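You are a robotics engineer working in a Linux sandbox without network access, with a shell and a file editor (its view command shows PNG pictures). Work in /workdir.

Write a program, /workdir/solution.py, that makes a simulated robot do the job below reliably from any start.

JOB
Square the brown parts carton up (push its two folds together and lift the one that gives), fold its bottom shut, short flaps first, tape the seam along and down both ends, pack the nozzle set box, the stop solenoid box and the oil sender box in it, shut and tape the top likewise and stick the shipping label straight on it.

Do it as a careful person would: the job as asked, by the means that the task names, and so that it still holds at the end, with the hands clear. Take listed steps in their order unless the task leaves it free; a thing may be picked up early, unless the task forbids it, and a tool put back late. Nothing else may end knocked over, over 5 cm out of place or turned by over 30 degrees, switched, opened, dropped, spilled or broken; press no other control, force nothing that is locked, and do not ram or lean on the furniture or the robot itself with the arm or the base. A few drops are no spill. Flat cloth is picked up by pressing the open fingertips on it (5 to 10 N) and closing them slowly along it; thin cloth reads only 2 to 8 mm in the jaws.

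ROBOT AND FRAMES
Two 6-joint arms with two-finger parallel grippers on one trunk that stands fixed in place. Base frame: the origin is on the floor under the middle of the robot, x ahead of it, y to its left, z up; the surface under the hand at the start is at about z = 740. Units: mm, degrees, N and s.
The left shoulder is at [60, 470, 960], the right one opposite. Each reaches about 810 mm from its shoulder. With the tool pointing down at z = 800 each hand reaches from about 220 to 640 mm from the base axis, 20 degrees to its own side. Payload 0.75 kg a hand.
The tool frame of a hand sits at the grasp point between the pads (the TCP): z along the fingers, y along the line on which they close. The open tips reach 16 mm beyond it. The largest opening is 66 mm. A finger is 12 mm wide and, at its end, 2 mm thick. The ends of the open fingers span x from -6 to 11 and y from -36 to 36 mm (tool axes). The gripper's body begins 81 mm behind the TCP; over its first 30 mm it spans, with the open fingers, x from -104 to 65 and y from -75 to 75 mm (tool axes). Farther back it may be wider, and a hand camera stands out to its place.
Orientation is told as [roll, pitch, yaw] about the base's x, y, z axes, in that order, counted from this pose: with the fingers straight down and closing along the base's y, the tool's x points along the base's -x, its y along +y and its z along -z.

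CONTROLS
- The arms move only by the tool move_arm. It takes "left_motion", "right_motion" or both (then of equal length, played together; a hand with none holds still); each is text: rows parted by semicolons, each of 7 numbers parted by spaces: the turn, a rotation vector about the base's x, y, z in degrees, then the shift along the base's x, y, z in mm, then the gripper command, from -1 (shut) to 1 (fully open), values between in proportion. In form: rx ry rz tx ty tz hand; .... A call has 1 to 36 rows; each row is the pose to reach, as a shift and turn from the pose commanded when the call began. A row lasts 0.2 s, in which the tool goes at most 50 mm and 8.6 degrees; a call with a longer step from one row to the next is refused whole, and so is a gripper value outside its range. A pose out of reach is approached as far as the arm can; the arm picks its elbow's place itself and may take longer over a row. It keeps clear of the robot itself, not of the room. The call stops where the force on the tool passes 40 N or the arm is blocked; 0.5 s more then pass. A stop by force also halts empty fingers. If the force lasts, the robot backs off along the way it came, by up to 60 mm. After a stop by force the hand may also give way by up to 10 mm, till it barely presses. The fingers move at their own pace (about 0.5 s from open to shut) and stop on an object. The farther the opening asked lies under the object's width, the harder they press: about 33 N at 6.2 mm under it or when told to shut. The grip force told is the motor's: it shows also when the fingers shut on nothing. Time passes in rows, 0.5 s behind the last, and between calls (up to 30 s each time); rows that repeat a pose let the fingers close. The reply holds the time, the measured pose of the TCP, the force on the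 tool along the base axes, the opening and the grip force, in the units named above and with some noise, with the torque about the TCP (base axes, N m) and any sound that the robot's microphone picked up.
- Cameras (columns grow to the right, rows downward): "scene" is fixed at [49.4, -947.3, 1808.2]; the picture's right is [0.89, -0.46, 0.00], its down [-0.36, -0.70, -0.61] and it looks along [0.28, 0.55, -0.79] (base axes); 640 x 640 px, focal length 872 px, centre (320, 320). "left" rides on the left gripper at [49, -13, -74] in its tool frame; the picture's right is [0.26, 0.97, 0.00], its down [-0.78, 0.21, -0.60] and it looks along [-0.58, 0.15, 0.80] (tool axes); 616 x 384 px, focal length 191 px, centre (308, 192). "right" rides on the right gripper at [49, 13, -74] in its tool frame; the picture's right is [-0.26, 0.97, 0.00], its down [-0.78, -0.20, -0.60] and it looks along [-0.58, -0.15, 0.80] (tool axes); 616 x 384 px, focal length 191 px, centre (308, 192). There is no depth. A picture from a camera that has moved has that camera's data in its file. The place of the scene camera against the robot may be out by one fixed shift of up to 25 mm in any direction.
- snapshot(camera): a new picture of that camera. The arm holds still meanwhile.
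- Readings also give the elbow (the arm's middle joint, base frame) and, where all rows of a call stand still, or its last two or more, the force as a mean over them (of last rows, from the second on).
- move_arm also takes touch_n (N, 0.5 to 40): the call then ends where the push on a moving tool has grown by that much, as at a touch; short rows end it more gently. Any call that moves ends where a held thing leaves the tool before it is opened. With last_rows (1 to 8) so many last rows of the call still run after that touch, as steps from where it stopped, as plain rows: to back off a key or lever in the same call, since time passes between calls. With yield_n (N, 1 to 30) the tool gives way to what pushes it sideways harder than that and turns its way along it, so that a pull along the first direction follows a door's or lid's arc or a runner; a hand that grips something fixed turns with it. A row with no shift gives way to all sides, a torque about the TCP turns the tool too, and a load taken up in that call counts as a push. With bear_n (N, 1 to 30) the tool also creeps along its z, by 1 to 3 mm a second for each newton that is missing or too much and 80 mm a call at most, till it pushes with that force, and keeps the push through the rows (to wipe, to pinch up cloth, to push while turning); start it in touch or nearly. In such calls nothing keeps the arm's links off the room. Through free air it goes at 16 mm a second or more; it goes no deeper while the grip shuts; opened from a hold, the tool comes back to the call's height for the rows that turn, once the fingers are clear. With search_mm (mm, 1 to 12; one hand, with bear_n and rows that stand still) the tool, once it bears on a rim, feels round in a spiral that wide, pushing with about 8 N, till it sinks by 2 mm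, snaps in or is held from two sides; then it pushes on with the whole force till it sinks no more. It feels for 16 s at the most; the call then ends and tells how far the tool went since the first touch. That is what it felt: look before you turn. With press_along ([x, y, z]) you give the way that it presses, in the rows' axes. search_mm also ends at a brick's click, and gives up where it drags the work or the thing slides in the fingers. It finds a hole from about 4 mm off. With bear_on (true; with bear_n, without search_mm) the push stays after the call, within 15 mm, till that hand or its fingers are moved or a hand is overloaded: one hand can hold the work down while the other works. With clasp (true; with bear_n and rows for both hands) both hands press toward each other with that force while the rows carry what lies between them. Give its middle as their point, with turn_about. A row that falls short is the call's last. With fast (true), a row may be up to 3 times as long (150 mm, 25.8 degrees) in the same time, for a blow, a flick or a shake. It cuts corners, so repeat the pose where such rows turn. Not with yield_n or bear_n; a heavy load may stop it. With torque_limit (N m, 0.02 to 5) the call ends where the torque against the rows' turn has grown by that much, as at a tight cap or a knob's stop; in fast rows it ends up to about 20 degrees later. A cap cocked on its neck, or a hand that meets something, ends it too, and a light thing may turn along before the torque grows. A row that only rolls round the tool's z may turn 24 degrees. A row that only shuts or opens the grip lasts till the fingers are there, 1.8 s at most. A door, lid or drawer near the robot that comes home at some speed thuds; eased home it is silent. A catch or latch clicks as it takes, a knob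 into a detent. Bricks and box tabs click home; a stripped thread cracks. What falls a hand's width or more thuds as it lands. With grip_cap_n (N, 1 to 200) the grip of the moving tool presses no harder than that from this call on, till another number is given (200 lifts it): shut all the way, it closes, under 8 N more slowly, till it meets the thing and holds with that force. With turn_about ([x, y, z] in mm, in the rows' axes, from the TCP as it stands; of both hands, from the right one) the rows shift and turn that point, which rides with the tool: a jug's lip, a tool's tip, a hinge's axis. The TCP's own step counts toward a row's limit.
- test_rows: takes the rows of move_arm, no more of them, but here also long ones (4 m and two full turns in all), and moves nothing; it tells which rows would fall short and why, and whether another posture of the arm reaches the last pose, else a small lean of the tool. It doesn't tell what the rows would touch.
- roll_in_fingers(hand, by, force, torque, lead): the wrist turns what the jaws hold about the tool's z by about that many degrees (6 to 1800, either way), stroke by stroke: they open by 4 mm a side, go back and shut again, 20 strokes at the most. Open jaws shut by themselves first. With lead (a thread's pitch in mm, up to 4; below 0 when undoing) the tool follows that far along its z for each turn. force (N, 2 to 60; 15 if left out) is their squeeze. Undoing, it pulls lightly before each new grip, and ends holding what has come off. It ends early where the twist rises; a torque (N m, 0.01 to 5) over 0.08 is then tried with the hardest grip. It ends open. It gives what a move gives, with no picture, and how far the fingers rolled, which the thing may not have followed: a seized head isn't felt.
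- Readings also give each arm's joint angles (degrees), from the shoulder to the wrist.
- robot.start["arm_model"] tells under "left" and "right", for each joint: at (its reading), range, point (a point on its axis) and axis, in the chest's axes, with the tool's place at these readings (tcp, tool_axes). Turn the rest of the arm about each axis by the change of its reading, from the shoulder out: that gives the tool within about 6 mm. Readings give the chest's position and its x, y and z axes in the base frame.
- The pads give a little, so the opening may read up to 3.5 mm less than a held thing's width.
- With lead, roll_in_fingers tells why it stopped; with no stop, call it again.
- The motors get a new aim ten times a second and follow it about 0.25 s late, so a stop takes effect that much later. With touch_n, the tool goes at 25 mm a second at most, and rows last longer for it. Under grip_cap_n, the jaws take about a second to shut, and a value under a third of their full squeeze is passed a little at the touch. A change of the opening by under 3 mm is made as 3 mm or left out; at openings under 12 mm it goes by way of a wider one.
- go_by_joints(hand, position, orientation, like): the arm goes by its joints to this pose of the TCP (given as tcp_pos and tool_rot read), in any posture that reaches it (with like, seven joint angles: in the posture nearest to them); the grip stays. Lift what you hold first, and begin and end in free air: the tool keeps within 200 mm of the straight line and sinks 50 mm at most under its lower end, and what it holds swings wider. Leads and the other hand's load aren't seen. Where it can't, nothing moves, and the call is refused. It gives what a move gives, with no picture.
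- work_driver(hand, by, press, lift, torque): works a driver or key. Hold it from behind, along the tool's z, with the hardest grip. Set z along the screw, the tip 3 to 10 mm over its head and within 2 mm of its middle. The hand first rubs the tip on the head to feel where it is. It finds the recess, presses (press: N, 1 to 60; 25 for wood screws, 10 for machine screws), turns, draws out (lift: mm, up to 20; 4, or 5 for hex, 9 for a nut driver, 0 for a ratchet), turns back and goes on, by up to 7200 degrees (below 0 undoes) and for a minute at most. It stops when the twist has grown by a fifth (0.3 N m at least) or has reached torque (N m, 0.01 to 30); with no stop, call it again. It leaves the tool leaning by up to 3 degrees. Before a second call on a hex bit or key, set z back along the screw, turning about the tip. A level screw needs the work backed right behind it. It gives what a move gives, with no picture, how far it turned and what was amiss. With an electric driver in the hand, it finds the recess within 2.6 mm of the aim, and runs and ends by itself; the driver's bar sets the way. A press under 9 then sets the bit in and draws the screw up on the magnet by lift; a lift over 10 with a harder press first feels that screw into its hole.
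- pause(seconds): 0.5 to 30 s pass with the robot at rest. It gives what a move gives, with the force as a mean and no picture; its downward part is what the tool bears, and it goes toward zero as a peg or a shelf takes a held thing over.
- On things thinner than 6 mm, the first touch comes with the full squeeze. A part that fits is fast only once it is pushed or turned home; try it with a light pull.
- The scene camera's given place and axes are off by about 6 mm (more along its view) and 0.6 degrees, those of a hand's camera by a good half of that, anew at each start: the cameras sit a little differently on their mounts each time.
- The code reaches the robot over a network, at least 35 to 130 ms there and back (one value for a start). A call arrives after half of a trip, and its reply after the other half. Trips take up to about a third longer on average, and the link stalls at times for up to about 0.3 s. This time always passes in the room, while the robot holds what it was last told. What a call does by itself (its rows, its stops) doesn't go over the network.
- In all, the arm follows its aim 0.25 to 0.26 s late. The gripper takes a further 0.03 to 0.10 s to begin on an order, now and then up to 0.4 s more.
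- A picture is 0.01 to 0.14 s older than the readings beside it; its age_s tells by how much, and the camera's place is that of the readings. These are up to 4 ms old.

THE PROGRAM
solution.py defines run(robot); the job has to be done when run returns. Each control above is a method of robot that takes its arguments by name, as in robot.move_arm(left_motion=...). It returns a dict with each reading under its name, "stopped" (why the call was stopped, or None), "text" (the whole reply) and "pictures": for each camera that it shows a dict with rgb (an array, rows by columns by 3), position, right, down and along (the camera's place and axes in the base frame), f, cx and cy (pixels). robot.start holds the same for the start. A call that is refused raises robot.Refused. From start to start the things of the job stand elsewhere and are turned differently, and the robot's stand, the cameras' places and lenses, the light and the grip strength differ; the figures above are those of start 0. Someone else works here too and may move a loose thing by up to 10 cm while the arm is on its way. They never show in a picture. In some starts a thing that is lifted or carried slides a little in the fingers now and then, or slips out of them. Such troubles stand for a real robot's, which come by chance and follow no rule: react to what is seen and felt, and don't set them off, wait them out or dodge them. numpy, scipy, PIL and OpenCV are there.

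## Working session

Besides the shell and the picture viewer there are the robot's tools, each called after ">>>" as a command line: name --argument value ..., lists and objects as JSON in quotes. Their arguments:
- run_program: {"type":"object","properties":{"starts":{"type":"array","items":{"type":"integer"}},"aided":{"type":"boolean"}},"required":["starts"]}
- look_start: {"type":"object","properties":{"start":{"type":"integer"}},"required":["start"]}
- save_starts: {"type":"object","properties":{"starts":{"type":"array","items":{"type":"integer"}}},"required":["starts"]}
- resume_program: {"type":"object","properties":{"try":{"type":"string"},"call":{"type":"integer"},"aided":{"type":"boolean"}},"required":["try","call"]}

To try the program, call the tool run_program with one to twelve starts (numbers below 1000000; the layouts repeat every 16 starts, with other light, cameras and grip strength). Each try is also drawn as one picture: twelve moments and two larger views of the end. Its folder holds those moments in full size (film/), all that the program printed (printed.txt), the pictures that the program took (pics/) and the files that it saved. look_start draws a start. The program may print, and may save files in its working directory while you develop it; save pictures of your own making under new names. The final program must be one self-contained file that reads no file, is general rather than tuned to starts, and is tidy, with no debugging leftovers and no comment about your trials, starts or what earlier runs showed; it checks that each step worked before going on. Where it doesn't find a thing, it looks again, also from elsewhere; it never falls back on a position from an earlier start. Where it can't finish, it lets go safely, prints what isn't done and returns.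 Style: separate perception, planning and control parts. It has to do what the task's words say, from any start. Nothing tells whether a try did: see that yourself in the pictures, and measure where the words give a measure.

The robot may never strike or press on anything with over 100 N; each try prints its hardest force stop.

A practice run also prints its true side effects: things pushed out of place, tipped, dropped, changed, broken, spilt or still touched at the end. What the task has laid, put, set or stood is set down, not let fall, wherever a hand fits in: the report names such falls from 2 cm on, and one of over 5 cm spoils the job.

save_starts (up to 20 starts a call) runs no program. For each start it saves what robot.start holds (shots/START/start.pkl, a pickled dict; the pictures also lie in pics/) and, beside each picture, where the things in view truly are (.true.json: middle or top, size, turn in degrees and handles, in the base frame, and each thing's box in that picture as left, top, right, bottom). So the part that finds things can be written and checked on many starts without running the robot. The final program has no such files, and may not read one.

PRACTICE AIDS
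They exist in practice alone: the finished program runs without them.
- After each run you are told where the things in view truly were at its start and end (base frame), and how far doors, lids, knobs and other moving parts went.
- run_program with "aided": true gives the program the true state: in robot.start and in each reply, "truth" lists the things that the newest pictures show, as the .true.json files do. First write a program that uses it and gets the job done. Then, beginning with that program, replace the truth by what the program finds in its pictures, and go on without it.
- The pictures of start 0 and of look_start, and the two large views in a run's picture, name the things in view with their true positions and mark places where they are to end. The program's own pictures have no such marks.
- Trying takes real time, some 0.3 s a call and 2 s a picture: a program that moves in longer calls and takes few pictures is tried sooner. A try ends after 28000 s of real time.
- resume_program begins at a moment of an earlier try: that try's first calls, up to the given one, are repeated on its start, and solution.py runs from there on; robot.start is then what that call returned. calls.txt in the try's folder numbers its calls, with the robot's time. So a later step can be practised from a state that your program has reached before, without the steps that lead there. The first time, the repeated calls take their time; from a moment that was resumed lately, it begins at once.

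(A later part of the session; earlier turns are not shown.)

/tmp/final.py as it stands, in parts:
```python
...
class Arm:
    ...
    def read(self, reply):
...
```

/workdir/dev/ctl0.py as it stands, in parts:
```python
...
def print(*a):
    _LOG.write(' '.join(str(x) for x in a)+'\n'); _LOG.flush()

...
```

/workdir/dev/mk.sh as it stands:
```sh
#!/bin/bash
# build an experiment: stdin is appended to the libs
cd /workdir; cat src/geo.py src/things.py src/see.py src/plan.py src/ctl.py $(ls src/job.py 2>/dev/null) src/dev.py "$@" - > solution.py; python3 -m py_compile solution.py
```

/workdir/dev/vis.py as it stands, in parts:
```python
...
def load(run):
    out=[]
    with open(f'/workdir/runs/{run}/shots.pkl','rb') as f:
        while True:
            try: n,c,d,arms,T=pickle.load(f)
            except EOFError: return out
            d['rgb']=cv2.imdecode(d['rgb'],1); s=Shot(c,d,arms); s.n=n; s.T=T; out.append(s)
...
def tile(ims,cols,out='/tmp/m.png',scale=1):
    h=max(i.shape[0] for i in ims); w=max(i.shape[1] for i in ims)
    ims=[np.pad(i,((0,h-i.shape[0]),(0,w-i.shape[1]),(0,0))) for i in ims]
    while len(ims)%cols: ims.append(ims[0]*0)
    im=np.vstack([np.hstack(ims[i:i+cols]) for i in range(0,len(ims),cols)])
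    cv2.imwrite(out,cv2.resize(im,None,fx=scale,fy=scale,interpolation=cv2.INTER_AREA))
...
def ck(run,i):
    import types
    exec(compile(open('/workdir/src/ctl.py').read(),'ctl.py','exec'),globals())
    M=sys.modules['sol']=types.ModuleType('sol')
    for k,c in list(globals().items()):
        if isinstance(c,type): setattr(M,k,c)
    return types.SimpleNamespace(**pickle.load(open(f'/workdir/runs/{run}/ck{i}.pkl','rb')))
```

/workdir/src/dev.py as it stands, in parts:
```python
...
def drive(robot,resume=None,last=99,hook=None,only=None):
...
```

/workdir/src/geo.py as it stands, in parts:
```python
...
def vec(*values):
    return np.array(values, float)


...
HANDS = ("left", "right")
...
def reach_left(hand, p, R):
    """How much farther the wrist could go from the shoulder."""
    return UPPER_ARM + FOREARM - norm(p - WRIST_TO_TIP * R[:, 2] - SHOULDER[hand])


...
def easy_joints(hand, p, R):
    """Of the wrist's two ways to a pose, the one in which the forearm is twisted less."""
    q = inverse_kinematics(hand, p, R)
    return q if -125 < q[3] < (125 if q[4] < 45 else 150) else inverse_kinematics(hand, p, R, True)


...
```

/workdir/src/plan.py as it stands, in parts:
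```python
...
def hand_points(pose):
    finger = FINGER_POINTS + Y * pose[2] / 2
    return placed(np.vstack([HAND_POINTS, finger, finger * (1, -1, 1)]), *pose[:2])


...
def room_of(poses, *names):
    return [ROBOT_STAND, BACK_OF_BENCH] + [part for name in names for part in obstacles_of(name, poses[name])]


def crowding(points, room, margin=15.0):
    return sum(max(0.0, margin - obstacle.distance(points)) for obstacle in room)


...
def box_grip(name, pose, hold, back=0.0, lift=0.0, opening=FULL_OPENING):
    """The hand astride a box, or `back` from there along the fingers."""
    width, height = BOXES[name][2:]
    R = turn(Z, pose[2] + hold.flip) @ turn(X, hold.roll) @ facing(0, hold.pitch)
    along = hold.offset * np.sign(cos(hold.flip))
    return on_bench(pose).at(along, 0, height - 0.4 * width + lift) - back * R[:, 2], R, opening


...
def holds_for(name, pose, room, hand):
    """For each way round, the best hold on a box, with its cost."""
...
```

View /tmp/m.png

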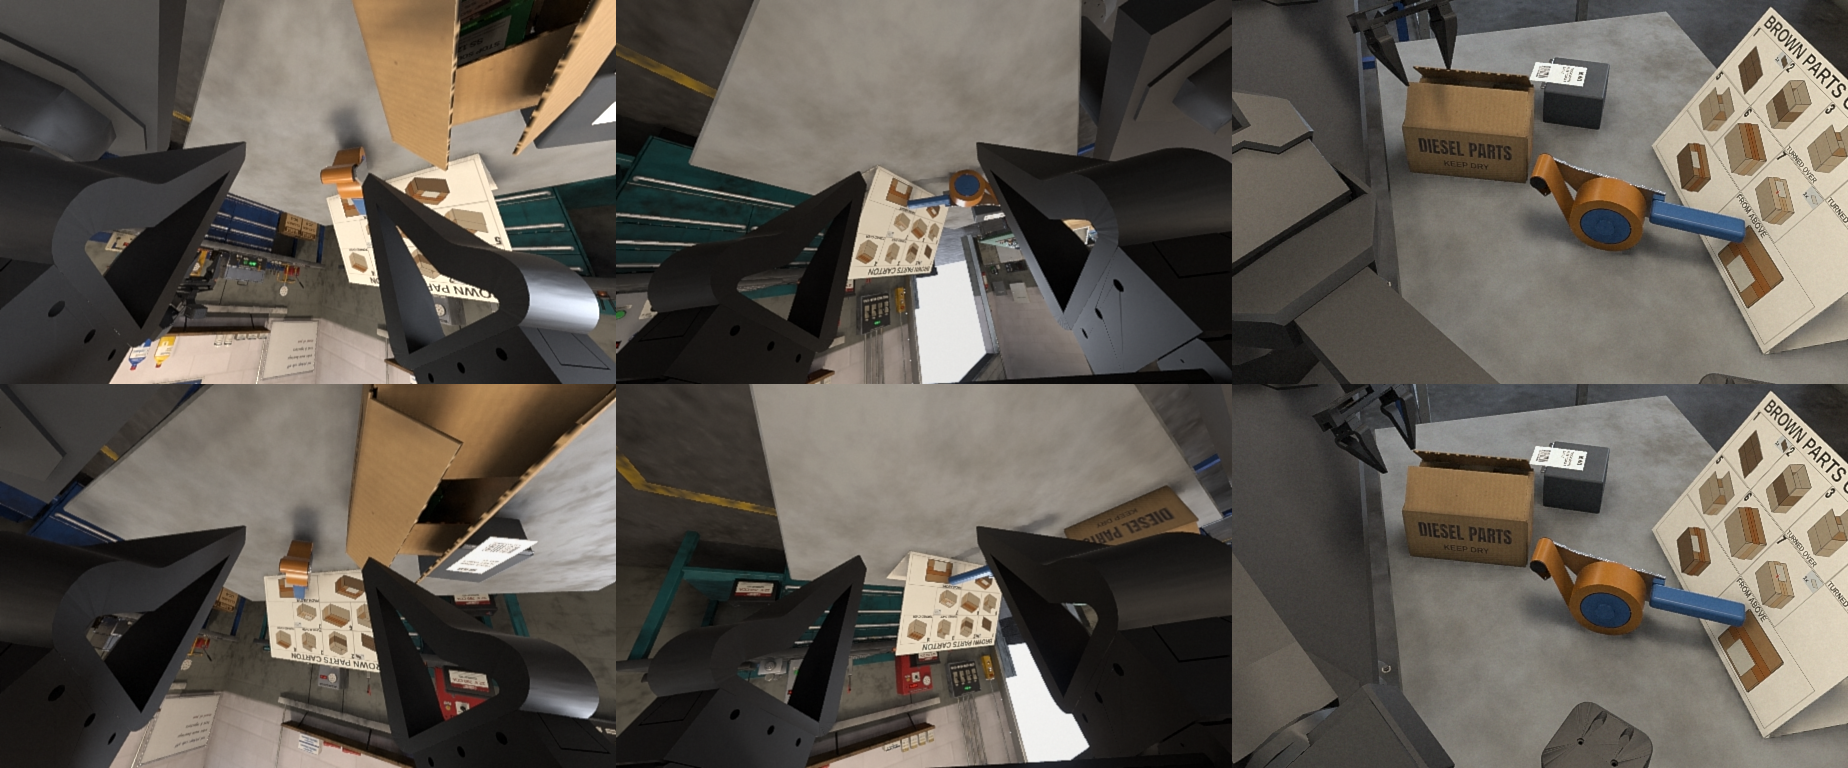

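```bash
cd /workdir; dev/mk.sh <<'EOF'
def run(robot): drive(robot)
EOF
cat dev/brief.sh
```

```text
#!/bin/bash
cd /workdir; for d in $(ls -d runs/$1_start* | sort -t t -k3 -n); do echo "--- ${d##*start} $(tail -1 $d/log.txt | cut -c1-60) $(grep '^# true' $d/log.txt)"; grep -E "MISHAP|HIT|UNFIN|thud|is_taped False|Traceback|snap.*snap|NOT SEEN|tilt|right hand\): the held" $d/log.txt | cut -c1-${2:-150}; done
```

>>> run_program --starts '[162,163,165,167,172,174]' --aided true

```text
start 162: the program ran to its end; ended at 875 s after 524 calls; force stops 0; side effects: none; picture: runs/166_start162/film.png
truly, at the start (base frame, mm): brown parts carton middle [390.0, -64.0, 742.0], turned -94.0 degrees; brown parts carton inside top [346.0, -60.0, 813.0], turned -94.0 degrees; stop solenoid box middle [317.0, 104.0, 762.0], turned -113.0 degrees; oil sender box middle [335.0, 281.0, 760.0], turned -20.0 degrees; shipping label middle [449.0, 228.0, 815.0], turned -58.0 degrees; brown parts carton left bottom flap middle [310.0, -28.0, 748.0], turned to 0.0 degrees (shut 90.0, open 0.0); brown parts carton left wall middle [393.0, -34.0, 748.0], turned to 2.0 degrees (shut 90.0, open 0.0); brown parts carton front bottom flap middle [304.0, -57.0, 742.0], turned to 0.0 degrees (shut 90.0, open 0.0); label feeder middle [477.0, 245.0, 777.0], turned -58.0 degrees; brown parts carton left top flap middle [475.0, -39.0, 748.0], turned to 0.0 degrees (shut 90.0, open 0.0); brown parts carton front top flap middle [476.0, -70.0, 742.0], turned to 0.0 degrees (shut 90.0, open 0.0); brown parts carton back wall middle [380.0, -203.0, 751.0], turned to 178.0 degrees (shut 90.0, open 0.0); brown parts carton back bottom flap middle [294.0, -197.0, 751.0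], turned to 0.0 degrees (shut 90.0, open 0.0); brown parts carton right bottom flap middle [296.0, -227.0, 744.0], turned to -0.0 degrees (shut 90.0, open 0.0); brown parts carton right wall middle [378.0, -233.0, 744.0], turned to 2.0 degrees (shut 90.0, open 0.0); brown parts carton back top flap middle [467.0, -209.0, 751.0], turned to 0.0 degrees (shut 90.0, open 0.0)
truly, at the end (base frame, mm): brown parts carton middle [383.0, -7.0, 792.0], turned -21.0 degrees; shipping label middle [375.0, -44.0, 845.0], turned -110.0 degrees; blue tape gun middle [406.0, -511.0, 769.0], turned 28.0 degrees; label feeder middle [477.0, 245.0, 777.0], turned -58.0 degrees; brown parts carton back top flap middle [351.0, -110.0, 843.0], turned to 90.0 degrees (shut 90.0, open 0.0); brown parts carton back wall middle [338.0, -144.0, 792.0], turned to 92.7 degrees (shut 90.0, open 0.0); brown parts carton right top flap middle [422.0, -100.0, 839.0], turned to 90.0 degrees (shut 90.0, open 0.0); brown parts carton left top flap middle [299.0, -51.0, 839.0], turned to 90.0 degrees (shut 90.0, open 0.0); brown parts carton right wall middle [456.0, -111.0, 792.0], turned to 87.3 degrees (shut 90.0, open 0.0); brown parts carton front top flap middle [370.0, -40.0, 843.0], turned to 90.3 degrees (shut 90.0, open 0.0)
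truly, parts that move: brown parts carton left bottom flap turns from 90 (shut) to 0 (open) degrees: 0 at the start, 0 to 172 on the way, 89.7 at the end; brown parts carton left wall turns from 90 (shut) to 0 (open) degrees: 2 at the start, 2 to 135 on the way, 87.3 at the end; brown parts carton front bottom flap turns from 90 (shut) to 0 (open) degrees: 0 at the start, 0 to 90.5 on the way, 90 at the end; brown parts carton left top flap turns from 90 (shut) to 0 (open) degrees: 0 at the start, 0 to 135.8 on the way, 90 at the end; brown parts carton front top flap turns from 90 (shut) to 0 (open) degrees: 0 at the start, -111.9 to 90.6 on the way, 90.3 at the end; brown parts carton back wall turns from 90 (shut) to 0 (open) degrees: 178 at the start, 45 to 178 on the way, 92.7 at the end; brown parts carton back bottom flap turns from 90 (shut) to 0 (open) degrees: 0 at the start, 0 to 90.5 on the way, 90 at the end; brown parts carton right bottom flap turns from 90 (shut) to 0 (open) degrees: -0 at the start, -0 to 172 on the way, 89.7 at the end

start 163: the program ran to its end; ended at 1467 s after 862 calls; force stops 0; side effects: none; picture: runs/166_start163/film.png
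truly, at the start (base frame, mm): brown parts carton middle [437.0, -37.0, 742.0], turned -67.0 degrees; nozzle set box middle [332.0, 293.0, 756.0], turned 116.0 degrees; brown parts carton inside top [396.0, -55.0, 813.0], turned -67.0 degrees; stop solenoid box middle [436.0, 280.0, 762.0], turned -118.0 degrees; oil sender box middle [577.0, 84.0, 760.0], turned 177.0 degrees; shipping label middle [570.0, 246.0, 815.0], turned -113.0 degrees; brown parts carton left bottom flap middle [349.0, -43.0, 748.0], turned to 0.0 degrees (shut 90.0, open 0.0); brown parts carton front bottom flap middle [357.0, -72.0, 742.0], turned to 0.0 degrees (shut 90.0, open 0.0); brown parts carton back bottom flap middle [413.0, -200.0, 751.0], turned to 0.0 degrees (shut 90.0, open 0.0); brown parts carton left wall middle [425.0, -10.0, 748.0], turned to 2.0 degrees (shut 90.0, open 0.0); brown parts carton back wall middle [492.0, -166.0, 751.0], turned to 178.0 degrees (shut 90.0, open 0.0); brown parts carton left top flap middle [500.0, 23.0, 748.0], turned to 0.0 degrees (shut 90.0, open 0.0); brown parts carton front top flap middle [516.0, -3.0, 742.0], turned to 0.0 degrees (shut 90.0, open 0.0); label feeder middle [601.0, 233.0, 777.0], turned -113.0 degrees; brown parts carton back top flap middle [571.0, -131.0, 751.0], turned to 0.0 degrees (shut 90.0, open 0.0); blue tape gun middle [439.0, -383.0, 769.0], turned -1.0 degrees
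truly, at the end (base frame, mm): brown parts carton middle [400.0, -7.0, 792.0], turned -21.0 degrees; shipping label middle [389.0, -40.0, 845.0], turned -113.0 degrees; blue tape gun middle [445.0, -380.0, 769.0], turned -4.0 degrees; brown parts carton back top flap middle [363.0, -109.0, 843.0], turned to 89.9 degrees (shut 90.0, open 0.0); brown parts carton back wall middle [350.0, -142.0, 792.0], turned to 91.1 degrees (shut 90.0, open 0.0); brown parts carton right top flap middle [436.0, -99.0, 839.0], turned to 90.0 degrees (shut 90.0, open 0.0); brown parts carton left top flap middle [313.0, -50.0, 839.0], turned to 90.0 degrees (shut 90.0, open 0.0); label feeder middle [601.0, 233.0, 777.0], turned -113.0 degrees; brown parts carton right wall middle [470.0, -112.0, 792.0], turned to 88.9 degrees (shut 90.0, open 0.0); brown parts carton front top flap middle [387.0, -40.0, 843.0], turned to 90.3 degrees (shut 90.0, open 0.0); brown parts carton left wall middle [280.0, -37.0, 792.0], turned to 88.9 degrees (shut 90.0, open 0.0)
truly, parts that move: brown parts carton left bottom flap turns from 90 (shut) to 0 (open) degrees: 0 at the start, 0 to 172 on the way, 89.8 at the end; brown parts carton front bottom flap turns from 90 (shut) to 0 (open) degrees: 0 at the start, -1.5 to 90.7 on the way, 90 at the end; brown parts carton back bottom flap turns from 90 (shut) to 0 (open) degrees: 0 at the start, -1.5 to 90.8 on the way, 90.1 at the end; brown parts carton left wall turns from 90 (shut) to 0 (open) degrees: 2 at the start, 2 to 135 on the way, 88.9 at the end; brown parts carton back wall turns from 90 (shut) to 0 (open) degrees: 178 at the start, 45 to 178 on the way, 91.1 at the end; brown parts carton left top flap turns from 90 (shut) to 0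 (open) degrees: 0 at the start, 0 to 133.9 on the way, 90 at the end; brown parts carton front top flap turns from 90 (shut) to 0 (open) degrees: 0 at the start, -113.8 to 90.8 on the way, 90.3 at the end; brown parts carton back top flap turns from 90 (shut) to 0 (open) degrees: 0 at the start, -117.8 to 90.3 on the way, 89.9 at the end

start 165: the program ran to its end; ended at 183 s after 138 calls; force stops 0; side effects: none; picture: runs/166_start165/film.png
truly, at the start (base frame, mm): brown parts carton middle [382.0, -45.0, 742.0], turned -88.0 degrees; nozzle set box middle [345.0, 104.0, 756.0], turned -179.0 degrees; brown parts carton inside top [338.0, -47.0, 813.0], turned -88.0 degrees; stop solenoid box middle [615.0, 76.0, 762.0], turned -102.0 degrees; oil sender box middle [303.0, 340.0, 760.0], turned 41.0 degrees; shipping label middle [485.0, 244.0, 815.0], turned -80.0 degrees; brown parts carton left wall middle [381.0, -15.0, 748.0], turned to 2.0 degrees (shut 90.0, open 0.0); brown parts carton left bottom flap middle [299.0, -18.0, 748.0], turned to 0.0 degrees (shut 90.0, open 0.0); brown parts carton front bottom flap middle [296.0, -48.0, 742.0], turned to 0.0 degrees (shut 90.0, open 0.0); brown parts carton back wall middle [388.0, -185.0, 751.0], turned to 178.0 degrees (shut 90.0, open 0.0); brown parts carton back bottom flap middle [301.0, -188.0, 751.0], turned to 0.0 degrees (shut 90.0, open 0.0); brown parts carton left top flap middle [464.0, -12.0, 748.0], turned to 0.0 degrees (shut 90.0, open 0.0); brown parts carton front top flap middle [469.0, -42.0, 742.0], turned to 0.0 degrees (shut 90.0, open 0.0); brown parts carton right wall middle [389.0, -215.0, 744.0], turned to 2.0 degrees (shut 90.0, open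 0.0); brown parts carton right bottom flap middle [306.0, -218.0, 744.0], turned to -0.0 degrees (shut 90.0, open 0.0); brown parts carton back top flap middle [474.0, -182.0, 751.0], turned to 0.0 degrees (shut 90.0, open 0.0)
truly, at the end (base frame, mm): brown parts carton middle [382.0, -45.0, 742.0], turned -88.0 degrees; nozzle set box middle [336.0, 239.0, 756.0], turned -180.0 degrees; brown parts carton inside top [338.0, -47.0, 813.0], turned -88.0 degrees; stop solenoid box middle [653.0, 51.0, 762.0], turned -96.0 degrees; oil sender box middle [303.0, 340.0, 760.0], turned 41.0 degrees; shipping label middle [485.0, 244.0, 815.0], turned -80.0 degrees; label feeder middle [517.0, 250.0, 777.0], turned -80.0 degrees; brown parts carton back top flap middle [474.0, -182.0, 751.0], turned to 0.0 degrees (shut 90.0, open 0.0); leaflet middle [773.0, -207.0, 873.0], turned -86.0 degrees; brown parts carton right top flap middle [471.0, -212.0, 744.0], turned to -0.0 degrees (shut 90.0, open 0.0); brown parts carton front top flap middle [469.0, -42.0, 742.0], turned to 0.0 degrees (shut 90.0, open 0.0); brown parts carton left top flap middle [464.0, -12.0, 748.0], turned to 0.0 degrees (shut 90.0, open 0.0); brown parts carton back wall middle [388.0, -185.0, 751.0], turned to 178.0 degrees (shut 90.0, open 0.0); brown parts carton right wall middle [389.0, -215.0, 744.0], turned to 2.0 degrees (shut 90.0, open 0.0); brown parts carton left wall middle [381.0, -15.0, 748.0], turned to 2.0 degrees (shut 90.0, open 0.0); blue tape gun middle [450.0, -396.0, 769.0], turned -1.0 degrees
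truly, parts that move: brown parts carton left wall turns from 90 (shut) to 0 (open) degrees: 2 at the start, 2 to 2 on the way, 2 at the end; brown parts carton left bottom flap turns from 90 (shut) to 0 (open) degrees: 0 at the start, 0 to 0 on the way, 0 at the end; brown parts carton front bottom flap turns from 90 (shut) to 0 (open) degrees: 0 at the start, 0 to 0 on the way, 0 at the end; brown parts carton back wall turns from 90 (shut) to 0 (open) degrees: 178 at the start, 178 to 178 on the way, 178 at the end; brown parts carton back bottom flap turns from 90 (shut) to 0 (open) degrees: 0 at the start, 0 to 0 on the way, 0 at the end; brown parts carton left top flap turns from 90 (shut) to 0 (open) degrees: 0 at the start, 0 to 0 on the way, 0 at the end; brown parts carton front top flap turns from 90 (shut) to 0 (open) degrees: 0 at the start, 0 to 0 on the way, 0 at the end; brown parts carton right wall turns from 90 (shut) to 0 (open) degrees: 2 at the start, 2 to 2 on the way, 2 at the end

start 167: the program ran to its end; ended at 966 s after 562 calls; force stops 0; side effects: none; picture: runs/166_start167/film.png
truly, at the start (base frame, mm): brown parts carton middle [354.0, -90.0, 742.0], turned -110.0 degrees; nozzle set box middle [349.0, 327.0, 756.0], turned -24.0 degrees; brown parts carton inside top [312.0, -75.0, 813.0], turned -110.0 degrees; stop solenoid box middle [309.0, 153.0, 762.0], turned -165.0 degrees; oil sender box middle [450.0, 103.0, 760.0], turned -131.0 degrees; shipping label middle [478.0, 259.0, 815.0], turned -107.0 degrees; brown parts carton left wall middle [365.0, -62.0, 748.0], turned to 2.0 degrees (shut 90.0, open 0.0); brown parts carton left bottom flap middle [287.0, -34.0, 748.0], turned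 to 0.0 degrees (shut 90.0, open 0.0); brown parts carton front bottom flap middle [273.0, -61.0, 742.0], turned to 0.0 degrees (shut 90.0, open 0.0); brown parts carton back wall middle [307.0, -222.0, 751.0], turned to 178.0 degrees (shut 90.0, open 0.0); brown parts carton left top flap middle [442.0, -89.0, 748.0], turned to 0.0 degrees (shut 90.0, open 0.0); brown parts carton front top flap middle [436.0, -119.0, 742.0], turned to 0.0 degrees (shut 90.0, open 0.0); brown parts carton back bottom flap middle [226.0, -193.0, 751.0], turned to 0.0 degrees (shut 90.0, open 0.0); brown parts carton back top flap middle [389.0, -251.0, 751.0], turned to 0.0 degrees (shut 90.0, open 0.0); label feeder middle [510.0, 249.0, 777.0], turned -107.0 degrees; blue tape gun middle [451.0, -397.0, 769.0], turned 9.0 degrees
truly, at the end (base frame, mm): brown parts carton middle [379.0, -4.0, 792.0], turned -20.0 degrees; shipping label middle [369.0, -38.0, 845.0], turned -110.0 degrees; blue tape gun middle [449.0, -389.0, 769.0], turned 21.0 degrees; label feeder middle [510.0, 249.0, 777.0], turned -107.0 degrees; brown parts carton back top flap middle [348.0, -107.0, 843.0], turned to 90.0 degrees (shut 90.0, open 0.0); brown parts carton back wall middle [335.0, -141.0, 792.0], turned to 92.4 degrees (shut 90.0, open 0.0); brown parts carton right top flap middle [419.0, -96.0, 839.0], turned to 90.0 degrees (shut 90.0, open 0.0); brown parts carton left top flap middle [295.0, -48.0, 839.0], turned to 90.0 degrees (shut 90.0, open 0.0); brown parts carton right wall middle [453.0, -107.0, 792.0], turned to 87.6 degrees (shut 90.0, open 0.0); brown parts carton front top flap middle [367.0, -37.0, 843.0], turned to 90.3 degrees (shut 90.0, open 0.0); brown parts carton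 left wall middle [261.0, -38.0, 792.0], turned to 87.6 degrees (shut 90.0, open 0.0)
truly, parts that move: brown parts carton left wall turns from 90 (shut) to 0 (open) degrees: 2 at the start, 2 to 135 on the way, 87.6 at the end; brown parts carton left bottom flap turns from 90 (shut) to 0 (open) degrees: 0 at the start, 0 to 172 on the way, 89.7 at the end; brown parts carton front bottom flap turns from 90 (shut) to 0 (open) degrees: 0 at the start, 0 to 90.5 on the way, 90.2 at the end; brown parts carton back wall turns from 90 (shut) to 0 (open) degrees: 178 at the start, 45 to 178 on the way, 92.4 at the end; brown parts carton left top flap turns from 90 (shut) to 0 (open) degrees: 0 at the start, 0 to 133.7 on the way, 90 at the end; brown parts carton front top flap turns from 90 (shut) to 0 (open) degrees: 0 at the start, -117.1 to 90.7 on the way, 90.3 at the end; brown parts carton back bottom flap turns from 90 (shut) to 0 (open) degrees: 0 at the start, 0 to 90.4 on the way, 89.9 at the end; brown parts carton back top flap turns from 90 (shut) to 0 (open) degrees: 0 at the start, -114 to 90.3 on the way, 90 at the end

start 172: the program ran to its end; ended at 932 s after 564 calls; force stops 0; side effects: none; picture: runs/166_start172/film.png
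truly, at the start (base frame, mm): brown parts carton middle [381.0, -182.0, 742.0], turned -68.0 degrees; nozzle set box middle [333.0, 160.0, 756.0], turned 102.0 degrees; brown parts carton inside top [339.0, -199.0, 813.0], turned -68.0 degrees; stop solenoid box middle [358.0, 10.0, 762.0], turned -140.0 degrees; oil sender box middle [544.0, -42.0, 760.0], turned 93.0 degrees; shipping label middle [458.0, 110.0, 815.0], turned -100.0 degrees; brown parts carton left wall middle [369.0, -154.0, 748.0], turned to 2.0 degrees (shut 90.0, open 0.0); brown parts carton left bottom flap middle [293.0, -185.0, 748.0], turned to 0.0 degrees (shut 90.0, open 0.0); brown parts carton front bottom flap middle [301.0, -214.0, 742.0], turned to 0.0 degrees (shut 90.0, open 0.0); brown parts carton back wall middle [433.0, -311.0, 751.0], turned to 178.0 degrees (shut 90.0, open 0.0); brown parts carton back bottom flap middle [353.0, -344.0, 751.0], turned to 0.0 degrees (shut 90.0, open 0.0); brown parts carton left top flap middle [446.0, -123.0, 748.0], turned to 0.0 degrees (shut 90.0, open 0.0); brown parts carton front top flap middle [461.0, -149.0, 742.0], turned to 0.0 degrees (shut 90.0, open 0.0); brown parts carton right wall middle [445.0, -340.0, 744.0], turned to 2.0 degrees (shut 90.0, open 0.0); brown parts carton right bottom flap middle [368.0, -370.0, 744.0], turned to -0.0 degrees (shut 90.0, open 0.0); brown parts carton back top flap middle [513.0, -279.0, 751.0], turned to 0.0 degrees (shut 90.0, open 0.0)
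truly, at the end (base frame, mm): brown parts carton middle [380.0, 2.0, 792.0], turned -20.0 degrees; shipping label middle [368.0, -35.0, 845.0], turned -110.0 degrees; blue tape gun middle [468.0, -516.0, 769.0], turned 30.0 degrees; brown parts carton back top flap middle [348.0, -101.0, 843.0], turned to 89.9 degrees (shut 90.0, open 0.0); brown parts carton back wall middle [336.0, -135.0, 792.0], turned to 92.1 degrees (shut 90.0, open 0.0); brown parts carton right top flap middle [420.0, -90.0, 839.0], turned to 90.0 degrees (shut 90.0, open 0.0); label feeder middle [491.0, 105.0, 777.0], turned -100.0 degrees; brown parts carton left top flap middle [296.0, -42.0, 839.0], turned to 90.0 degrees (shut 90.0, open 0.0); brown parts carton right wall middle [454.0, -101.0, 792.0], turned to 87.9 degrees (shut 90.0, open 0.0); brown parts carton front top flap middle [368.0, -31.0, 843.0], turned to 90.3 degrees (shut 90.0, open 0.0); brown parts carton left wall middle [262.0, -31.0, 792.0], turned to 87.9 degrees (shut 90.0, open 0.0)
truly, parts that move: brown parts carton left wall turns from 90 (shut) to 0 (open) degrees: 2 at the start, 2 to 135 on the way, 87.9 at the end; brown parts carton left bottom flap turns from 90 (shut) to 0 (open) degrees: 0 at the start, 0 to 172 on the way, 89.9 at the end; brown parts carton front bottom flap turns from 90 (shut) to 0 (open) degrees: 0 at the start, -1.5 to 90.5 on the way, 90.2 at the end; brown parts carton back wall turns from 90 (shut) to 0 (open) degrees: 178 at the start, 45 to 178 on the way, 92.1 at the end; brown parts carton back bottom flap turns from 90 (shut) to 0 (open) degrees: 0 at the start, -1.5 to 90.5 on the way, 90 at the end; brown parts carton left top flap turns from 90 (shut) to 0 (open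) degrees: 0 at the start, 0 to 130.5 on the way, 90 at the end; brown parts carton front top flap turns from 90 (shut) to 0 (open) degrees: 0 at the start, -111.9 to 90.7 on the way, 90.3 at the end; brown parts carton right wall turns from 90 (shut) to 0 (open) degrees: 2 at the start, 2 to 135 on the way, 87.9 at the end

start 174: the program ran to its end; ended at 913 s after 545 calls; force stops 0; side effects: none; picture: runs/166_start174/film.png
truly, at the start (base frame, mm): nozzle set box middle [360.0, -23.0, 756.0], turned -163.0 degrees; brown parts carton inside top [443.0, -212.0, 813.0], turned -71.0 degrees; stop solenoid box middle [532.0, 26.0, 762.0], turned -20.0 degrees; oil sender box middle [333.0, 110.0, 760.0], turned -141.0 degrees; shipping label middle [432.0, 165.0, 815.0], turned -108.0 degrees; brown parts carton left bottom flap middle [397.0, -196.0, 748.0], turned to 0.0 degrees (shut 90.0, open 0.0); brown parts carton front bottom flap middle [404.0, -226.0, 742.0], turned to 0.0 degrees (shut 90.0, open 0.0); label feeder middle [463.0, 155.0, 777.0], turned -108.0 degrees; brown parts carton back bottom flap middle [450.0, -358.0, 751.0], turned to 0.0 degrees (shut 90.0, open 0.0); brown parts carton left wall middle [475.0, -169.0, 748.0], turned to 2.0 degrees (shut 90.0, open 0.0); brown parts carton right bottom flap middle [464.0, -385.0, 744.0], turned to -0.0 degrees (shut 90.0, open 0.0); brown parts carton back wall middle [532.0, -329.0, 751.0], turned to 178.0 degrees (shut 90.0, open 0.0); brown parts carton right wall middle [542.0, -358.0, 744.0], turned to 2.0 degrees (shut 90.0, open 0.0); brown parts carton left top flap middle [553.0, -141.0, 748.0], turned to 0.0 degrees (shut 90.0, open 0.0); brown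 parts carton front top flap middle [567.0, -168.0, 742.0], turned to 0.0 degrees (shut 90.0, open 0.0); brown parts carton back top flap middle [613.0, -300.0, 751.0], turned to 0.0 degrees (shut 90.0, open 0.0)
truly, at the end (base frame, mm): brown parts carton middle [384.0, -4.0, 792.0], turned -19.0 degrees; shipping label middle [376.0, -41.0, 845.0], turned -109.0 degrees; label feeder middle [463.0, 155.0, 777.0], turned -108.0 degrees; brown parts carton back top flap middle [353.0, -108.0, 843.0], turned to 89.9 degrees (shut 90.0, open 0.0); brown parts carton back wall middle [341.0, -141.0, 792.0], turned to 91.7 degrees (shut 90.0, open 0.0); blue tape gun middle [490.0, -552.0, 769.0], turned 15.0 degrees; brown parts carton right top flap middle [425.0, -95.0, 839.0], turned to 90.0 degrees (shut 90.0, open 0.0); brown parts carton left top flap middle [300.0, -50.0, 839.0], turned to 90.0 degrees (shut 90.0, open 0.0); brown parts carton right wall middle [459.0, -106.0, 792.0], turned to 88.3 degrees (shut 90.0, open 0.0); brown parts carton front top flap middle [373.0, -38.0, 843.0], turned to 90.3 degrees (shut 90.0, open 0.0); brown parts carton left wall middle [266.0, -39.0, 792.0], turned to 88.3 degrees (shut 90.0, open 0.0)
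truly, parts that move: brown parts carton left bottom flap turns from 90 (shut) to 0 (open) degrees: 0 at the start, 0 to 172 on the way, 89.7 at the end; brown parts carton front bottom flap turns from 90 (shut) to 0 (open) degrees: 0 at the start, 0 to 90.6 on the way, 90.1 at the end; brown parts carton back bottom flap turns from 90 (shut) to 0 (open) degrees: 0 at the start, -0.6 to 90.7 on the way, 90 at the end; brown parts carton left wall turns from 90 (shut) to 0 (open) degrees: 2 at the start, 2 to 135 on the way, 88.3 at the end; brown parts carton right bottom flap turns from 90 (shut) to 0 (open) degrees: -0 at the start, -0 to 172 on the way, 89.7 at the end; brown parts carton back wall turns from 90 (shut) to 0 (open) degrees: 178 at the start, 45 to 178 on the way, 91.7 at the end; brown parts carton right wall turns from 90 (shut) to 0 (open) degrees: 2 at the start, 2 to 135 on the way, 88.3 at the end; brown parts carton left top flap turns from 90 (shut) to 0 (open) degrees: 0 at the start, 0 to 132.1 on the way, 90 at the end
```

```bash
cd /workdir; dev/brief.sh 166 | cut -c1-170
```

```text
--- 162 == ck17 @524 t=875.3 END # true -0,32,0 y-0 t0
  STOP#178 stopped in row 35 (right hand): the held thing left the tool; the comm []
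  MISHAP#178 the right hand doesn't hold what it should < carry_gun:1995 check_grip:1796
  MISHAP#178 the right hand doesn't hold what it should < put_gun_down:2429 check_grip:1796
  STOP#358 stopped in row 9 (right hand): the held thing left the tool; the comma []
--- 163 == ck17 @862 t=1466.8 END # true 6,41,0 y-2 t0
  MISHAP#70 the fold doesn't give < square_carton:2142 crack_open:2105
  MISHAP#110 the fold doesn't give < square_carton:2142 crack_open:2105
  MISHAP#134 the fold doesn't give < square_carton:2142 crack_open:2105
  MISHAP#172 the fold doesn't give < square_carton:2142 crack_open:2105
  SND#515 rip, snap, rip, snap, rip
  SND#589 rip, snap, rip, snap, rip
  SND#656 rip, snap, rip, snap, rip
--- 165 UNFINISHED the stop solenoid box can't be moved 
  MISHAP#47 a finger has landed on the stop solenoid box < move_box:1965 take_box:1930
  MISHAP#65 a finger has landed on the stop solenoid box < move_box:1965 take_box:1930
  MISHAP#81 a finger has landed on the stop solenoid box < move_box:1965 take_box:1930
  MISHAP#96 a finger has landed on the stop solenoid box < move_box:1965 take_box:1930
  MISHAP#113 a finger has landed on the stop solenoid box < move_box:1965 take_box:1930
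  MISHAP#129 the left hand doesn't hold what it should < take_box:1932 check_grip:1796
UNFINISHED the stop solenoid box can't be moved
--- 167 == ck17 @562 t=966.4 END # true -4,36,0 y-1 t0
--- 172 == ck17 @564 t=931.6 END # true -4,36,0 y-0 t0
  MISHAP#70 the right hand doesn't hold what it should < take_box:1932 check_grip:1796
--- 174 == ck17 @545 t=913.0 END # true 2,33,0 y-0 t0
  STOP#384 stopped in row 7 (right hand): the held thing left the tool; the comma []
```

```bash
cd /workdir; cut -c1-170 runs/166_start165/log.txt | head -60; sed -n '/^def clear_space/,/^def see_tube/p' src/job.py; sed -n '/^def plan_carry/,/^def carrying_way/p;/^def grip_cost/,/^def /p;/^def strain/,/^def /p;/^def box_grip/,/^def /p' src/plan.py
```

```text
== ck0 @0 t=0.0 survey
# car 384,-43,-88 err 2,2,-0 | tap 450,-395,-0 err -0,1,1 | lab 488,247,10 err 3,3,-0 | noz 346,106,0 err 1,2,-1 | sto 618,77,78 err 3,1,-0 | oil 305,345,40 err 2,5,-1 | 
== ck1 @20 t=12.9 square_carton
#20 plan_carry nozzle 346,106,0 to 340,240,0
#24 glance nozzle left 347,107,1 err 2,3,-0
#27 take_box nozzle l/0/0/0/0 w40
#38 locate nozzle 338,239,1 err 2,0,1
#38 plan_carry stop 618,77,78 to 400,360,90
#42 glance stop left 619,77,78 err 4,1,0
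  MISHAP#47 a finger has landed on the stop solenoid box < move_box:1965 take_box:1930
#56 locate stop 623,71,76 err 3,-1,0
#56 plan_carry stop 623,71,76 to 400,330,45
#60 glance stop left 624,72,76 err 4,0,-0
  MISHAP#65 a finger has landed on the stop solenoid box < move_box:1965 take_box:1930
#74 locate stop 628,68,73 err 3,-1,1
#74 plan_carry stop 628,68,73 to 400,330,45
#78 glance stop left 629,69,72 err 4,0,0
  IKWARN#80 left [ 29.  69.  34.  27.  51. -86.] 12
  MISHAP#81 a finger has landed on the stop solenoid box < move_box:1965 take_box:1930
  IKWARN#81 left [ 29.  69.  34.  27.  51. -86.] 12
#90 locate stop 633,64,71 err 3,-1,1
#90 plan_carry stop 633,64,71 to 400,330,45
#94 glance stop left 634,65,69 err 4,0,-1
  MISHAP#96 a finger has landed on the stop solenoid box < move_box:1965 take_box:1930
#105 locate stop 638,61,68 err 3,-0,-0
#105 plan_carry stop 638,61,68 to 400,330,45
#109 glance stop left 639,62,67 err 4,1,-1
  IKWARN#112 left [ 30.  71.  30.  21.  50. -74.] 8
  MISHAP#113 a finger has landed on the stop solenoid box < move_box:1965 take_box:1930
  IKWARN#113 left [ 30.  71.  30.  21.  50. -74.] 8
#122 locate stop 641,58,65 err 3,-1,0
#122 plan_carry stop 641,58,65 to 400,330,45
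#126 glance stop left 642,59,65 err 4,0,-0
  IKWARN#127 left [ 31.  72.  28.  22.  52. -75.] 6
  STOP#128 None ['left hand out of reach, approached as far as the arm can: row 2 (row 2: joint 2 at its end (1 is at the shoulder); short by 4.0 mm and 0.0 degrees)']
  IKWARN#128 left [ 31.  70.  30.  22.  51. -75.] 8
  MISHAP#129 the left hand doesn't hold what it should < take_box:1932 check_grip:1796
  IKWARN#129 left [ 31.  70.  30.  22.  51. -75.] 8
#138 locate stop 656,50,85 err 3,-1,1
UNFINISHED the stop solenoid box can't be moved
def clear_space(worker, space):
    """Also moves the boxes that would be hard to get at once the carton stands beside them."""
    for name in sorted(BOXES, key=lambda name: -worker.poses[name][1]):
        pose, later = worker.poses[name], worker.room(name, worker.packing_place)
        if in_the_way(name, pose, space) or packing_hold(name, pose, later)[1] > 40:
            move_box(worker, name, parking_cost(name, space, later))
    if in_the_way(GUN, worker.poses[GUN], space):
        move_gun(worker, gun_parking(worker.poses[GUN], space))


# ======================================================================================
# The job: squaring the carton up
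# ======================================================================================

def slide_flat_carton(worker):
    """Makes room, and slides the flat carton to where both hands can get at its folds."""
    rig, arms, place = worker.rig, worker.rig.arms, squaring_place(worker.poses)
    for attempt in attempts("the flat carton doesn't slide to its place", 8):
        start, tolerance = worker.poses[CARTON], 8 * 1.2 ** attempt
        clear_space(worker, np.vstack([squaring_space(start, place), work_space(worker.taping_place, worker.packing_place)]))
        if near(start, place, tolerance, tolerance / 2.5):
            return
        ways, end = sliding_stroke(start, place, worker.room(CARTON))
        with worker.careful():
            worker.hop(**{hand: raised(hand, lifted(way[0], 130), 0) for hand, way in ways.items()})
            worker.confirm(CARTON, *ways)
            rig.move(free=True, **{hand: lifted(way[0], 12) for hand, way in ways.items()})
            depths = {hand: rig.press(hand, way[0], -Z, 4) for hand, way in ways.items()}
            rig.move(step=15, dwell=2, **{hand: [lifted(pose, -depths[hand]) for pose in way] for hand, way in ways.items()})
            rig.move(step=5, dwell=1, **{hand: (arms[hand].goal[0] + 0.8 * arms[hand].lag() * (1, 1, 0),) for hand in ways})
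            rig.move(step=10, free=True, **{hand: (arms[hand].p + 15 * Z,) for hand in ways})
            worker.poses[CARTON] = end
        worker.locate(CARTON)


def crack_open(worker, carton, height):
    """Pushes the folds together and lifts the one that gives. It only gives to a push right on the creases."""
    move, poses = worker.rig.move, dict(left=fold_stop(carton, -110, 0), right=fold_lifter(carton, 0, -12, 0))
    worker.hop(**{hand: lifted(pose, 70) for hand, pose in poses.items()})
    worker.confirm(CARTON, *HANDS)
    move(free=True, **{hand: lifted(pose, 10) for hand, pose in poses.items()})
    move(step=4, dwell=1, **{hand: lifted(pose, -5) for hand, pose in poses.items()})
    low, level = (worker.rig.arms[hand].p[2] - pose[0][2] for hand, pose in poses.items())
    level += height
    move(left=fold_stop(carton, -110, low + 1), right=fold_lifter(carton, 0, -10, level), free=True)
    worker.rig.settle(1.0, right=fold_lifter(carton, 0, -4, level))
    move(left=[fold_stop(carton, -93, low), fold_stop(carton, -93, low - 6)], step=4)
    move(right=[fold_lifter(carton, *step, level) for step in ((2, 4), (9, 11), (15, 15), (23, 10), (36, -1))], step=4)
    if -worker.right.lag() @ carton.x > 10 or worker.right.force @ carton.x > 14:
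        move(right=[fold_lifter(carton, angle, -2, level) for angle in (25, 12, 2)], step=8)
        raise Mishap("the fold doesn't give")


def take_fold(worker, carton, angle):
    """Brings the hands to the folds of a carton that is partly open."""
    worker.hop(left=fold_stop(carton, -115, 70), right=fold_lifter(carton, angle, -25, 40))
    worker.rig.move(left=[fold_stop(carton, -112, 10), fold_stop(carton, -100, 0)],
                    right=[fold_lifter(carton, angle, -18, -3), fold_lifter(carton, angle, 0, -3)], step=8)


def overbend(worker, carton, angle):
    """Leans the opening carton well past square, since card springs back."""
    move = worker.rig.move
    move(right=[fold_lifter(carton, a, -1, 3) for a in np.linspace(angle, 92, 7)[1:]], step=8)
    move(right=[fold_lifter(carton, 92, -1, 1, 3), top_presser(carton, 92, 7)], swing=3, dwell=1)
    move(left=[fold_stop(carton, -114, 25), fold_stop(carton, -170, worker.clear_level - TABLE)], free=True)
    move(right=[top_presser(carton, a, 7) for a in (100, 112, 124, 132, 137)], step=8, dwell=15)
    move(right=[top_presser(carton, *step) for step in ((128, 3), (114, 0), (102, -6), (96, -50))], step=8, free=True)


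def see_tube(worker, *places):
def strain(hand, pose):
    """Zero for a pose that the arm takes with ease; grows towards and beyond its limits."""
    q = easy_joints(hand, *pose[:2])
    beyond = np.maximum(JOINT_RANGE[:, 0] + 12 - q, q - JOINT_RANGE[:, 1] + 12).clip(0).sum()
    reach = reach_left(hand, *pose[:2])
    return max(0.0, 25 - reach, 25 - 3 * reach) + 2 * beyond + max(0.0, 15 - abs(q[4]))


def hand_points(pose):
def box_grip(name, pose, hold, back=0.0, lift=0.0, opening=FULL_OPENING):
    """The hand astride a box, or `back` from there along the fingers."""
    width, height = BOXES[name][2:]
    R = turn(Z, pose[2] + hold.flip) @ turn(X, hold.roll) @ facing(0, hold.pitch)
    along = hold.offset * np.sign(cos(hold.flip))
    return on_bench(pose).at(along, 0, height - 0.4 * width + lift) - back * R[:, 2], R, opening


def box_points(name, pose, lift=0.0):
def grip_cost(name, pose, hold, room):
    grips = [box_grip(name, pose, hold, back) for back in (0, 40, 85)]
    cost = strain(hold.hand, grips[0]) + strain(hold.hand, grips[1]) / 2
    if cost > 90:
        return 4 * cost
    points = np.vstack([hand_points(grip) for grip in grips])
    return cost + 7 * crowding(points, room, 10) + 3 * max(0.0, TABLE + 4 - points[:, 2].min())


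def holds_for(name, pose, room, hand):
def plan_carry(name, start, room, spot_cost):
    """A hold and a spot for a box: what costs least of taking it, carrying it, setting it down and having it there.

    A box that the left hand can't get at is brought to it by the right one."""
    def way_strain(hold, spot):
        places = carrying_places(name, start, vec(*spot), hold)
        return max(strain(hold.hand, box_grip(name, place, hold._replace(roll=0), lift=22)) for place in places)

    @functools.lru_cache(None)
    def cost_there(spot):
        tight = 4 * crowding(box_points(name, spot), room, 22)
        return tight + (100 if tight > 100 else spot_cost(spot) if hand == "left" else packing_hold(name, spot, room)[1])

    holds = {hand: holds_for(name, start, room, hand) for hand in HANDS}
    hand = min(HANDS, key=lambda hand: min(cost for _, cost in holds[hand]) + 25 * (hand == "right"))
    spots = product(range(280, 581, 30), range(-120, 361, 30), range(-180, 180, 45))
    (hold, _), spot = cheapest(product(holds[hand], spots),
                               lambda o: o[0][1] + 0.02 * norm(start[:2] - o[1][:2]) + 0.02 * abs(wrap(start[2] - o[1][2])),
                               lambda o: way_strain(o[0][0], o[1]),
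                               lambda o: grip_cost(name, o[1], o[0][0]._replace(roll=0), room),
                               lambda o: cost_there(o[1]))[0]
    return hold, vec(*spot)


def carrying_way(name, start, end, hold, room):
```

```bash
cd /workdir; sed -n '/^def holds_for/,/^def /p;/^def room_of/,/^def /p' src/plan.py; grep -n "^ROLLS\|^BOXES\|LEAFLET" -A1 src/plan.py src/things.py | cut -c1-190; cat > /tmp/p.py <<'EOF'
exec(open('/workdir/dev/vis.py').read())
d=ck('166_start165',1); P=dict(d.poses); P['nozzle set box']=vec(338,239,1); n='stop solenoid box'
print({h:a.offsets for h,a in d.rig.arms.items()})
room=room_of(P,*(k for k in P if k!=n))
for hand in HANDS:
    for h,c in sorted(holds_for(n,P[n],room,hand),key=lambda x:x[1])[:4]:
        g=box_grip(n,P[n],h); print(h,round(c),round(reach_left(hand,*g[:2])),easy_joints(hand,*g[:2]).round(), round(crowding(hand_points(g),room,10)))
S=[s for s in load('166_start165') if 40<s.n<45]
tile([s.data['rgb'][:,:,::-1] if s.camera!='scene' else s.data['rgb'][:384,24:640,::-1] for s in S],2)
EOF
python3 /tmp/p.py; sed -n '43,48p' runs/166_start165/calls.txt; grep -h "take_box stop" runs/*_start{5,21,37,53,117}/log.txt | head
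```

```text
def room_of(poses, *names):
    return [ROBOT_STAND, BACK_OF_BENCH] + [part for name in names for part in obstacles_of(name, poses[name])]


def crowding(points, room, margin=15.0):
def holds_for(name, pose, room, hand):
    """For each way round, the best hold on a box, with its cost."""
    def skew(hold):
        twist = abs(wrap(hold.flip, 180))
        span = width / (cos(twist) * cos(hold.roll)) + 12 * sin(twist)
        return 0.15 * abs(hold.pitch) + 0.7 * abs(hold.roll) + 0.2 * abs(hold.offset) + 0.5 * twist + 4 * max(0.0, span - 55)

    length, width = BOXES[name][1:3]
    leans = product((0, -14, 14, -27, 27), range(-45, 46, 15), ROLLS, (0, -length / 5, length / 5))
    return [cheapest([Hold(hand, flip + twist, *rest) for twist, *rest in leans], skew,
                     lambda hold: grip_cost(name, pose, hold, room)) for flip in (0, 180)]


def carrying_places(name, start, end, hold):
src/plan.py:260:ROLLS = (0, -9, 9, -18, 18)
src/plan.py-261-
--
src/things.py:12:BOXES = {"nozzle set box": ("yellow", 105, 40, 32), "stop solenoid box": ("green", 85, 50, 45),
src/things.py-13-         "oil sender box": ("orange", 60, 40, 40)}
{'left': array([ 0.4, -0.3, -0.1, -1.2, -0.5,  4.5]), 'right': array([-1. , -0. , -0.2,  1.3,  1.1, -5.3])}
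Hold(hand='left', flip=194, pitch=30, roll=18, offset=17.0) 47 26 [ 32.  64.  45.  24.  42. -75.] 0
Hold(hand='left', flip=0, pitch=-15, roll=-18, offset=17.0) 56 10 [ 31.  68.  32.  10.  59. 103.] 0
Hold(hand='right', flip=-14, pitch=45, roll=-18, offset=-17.0) 439 -4 [ 43.  83.  11.   4.  38. -31.] 0
Hold(hand='right', flip=166, pitch=-45, roll=18, offset=17.0) 439 -4 [ 43.  83.  11.   4.  38. 149.] 0
43 52.7 s move_arm
44 53.4 s move_arm
45 54.2 s move_arm
46 54.9 s move_arm
47 56.3 s move_arm
48 57.4 s move_arm
#355 take_box stop l/0/-15/-18/17 w55
#370 take_box stop l/0/-10/0/14 w50
#63 take_box stop l/194/30/18/0 w58
#82 take_box stop l/0/-15/-9/0 w52
#48 take_box stop l/194/30/18/17 w57
#67 take_box stop l/0/-15/-9/0 w52
#49 take_box stop l/194/30/18/17 w58
#68 take_box stop l/0/-15/-9/0 w52
#321 take_box stop l/0/-10/0/14 w50
#48 take_box stop l/194/30/18/17 w56
```

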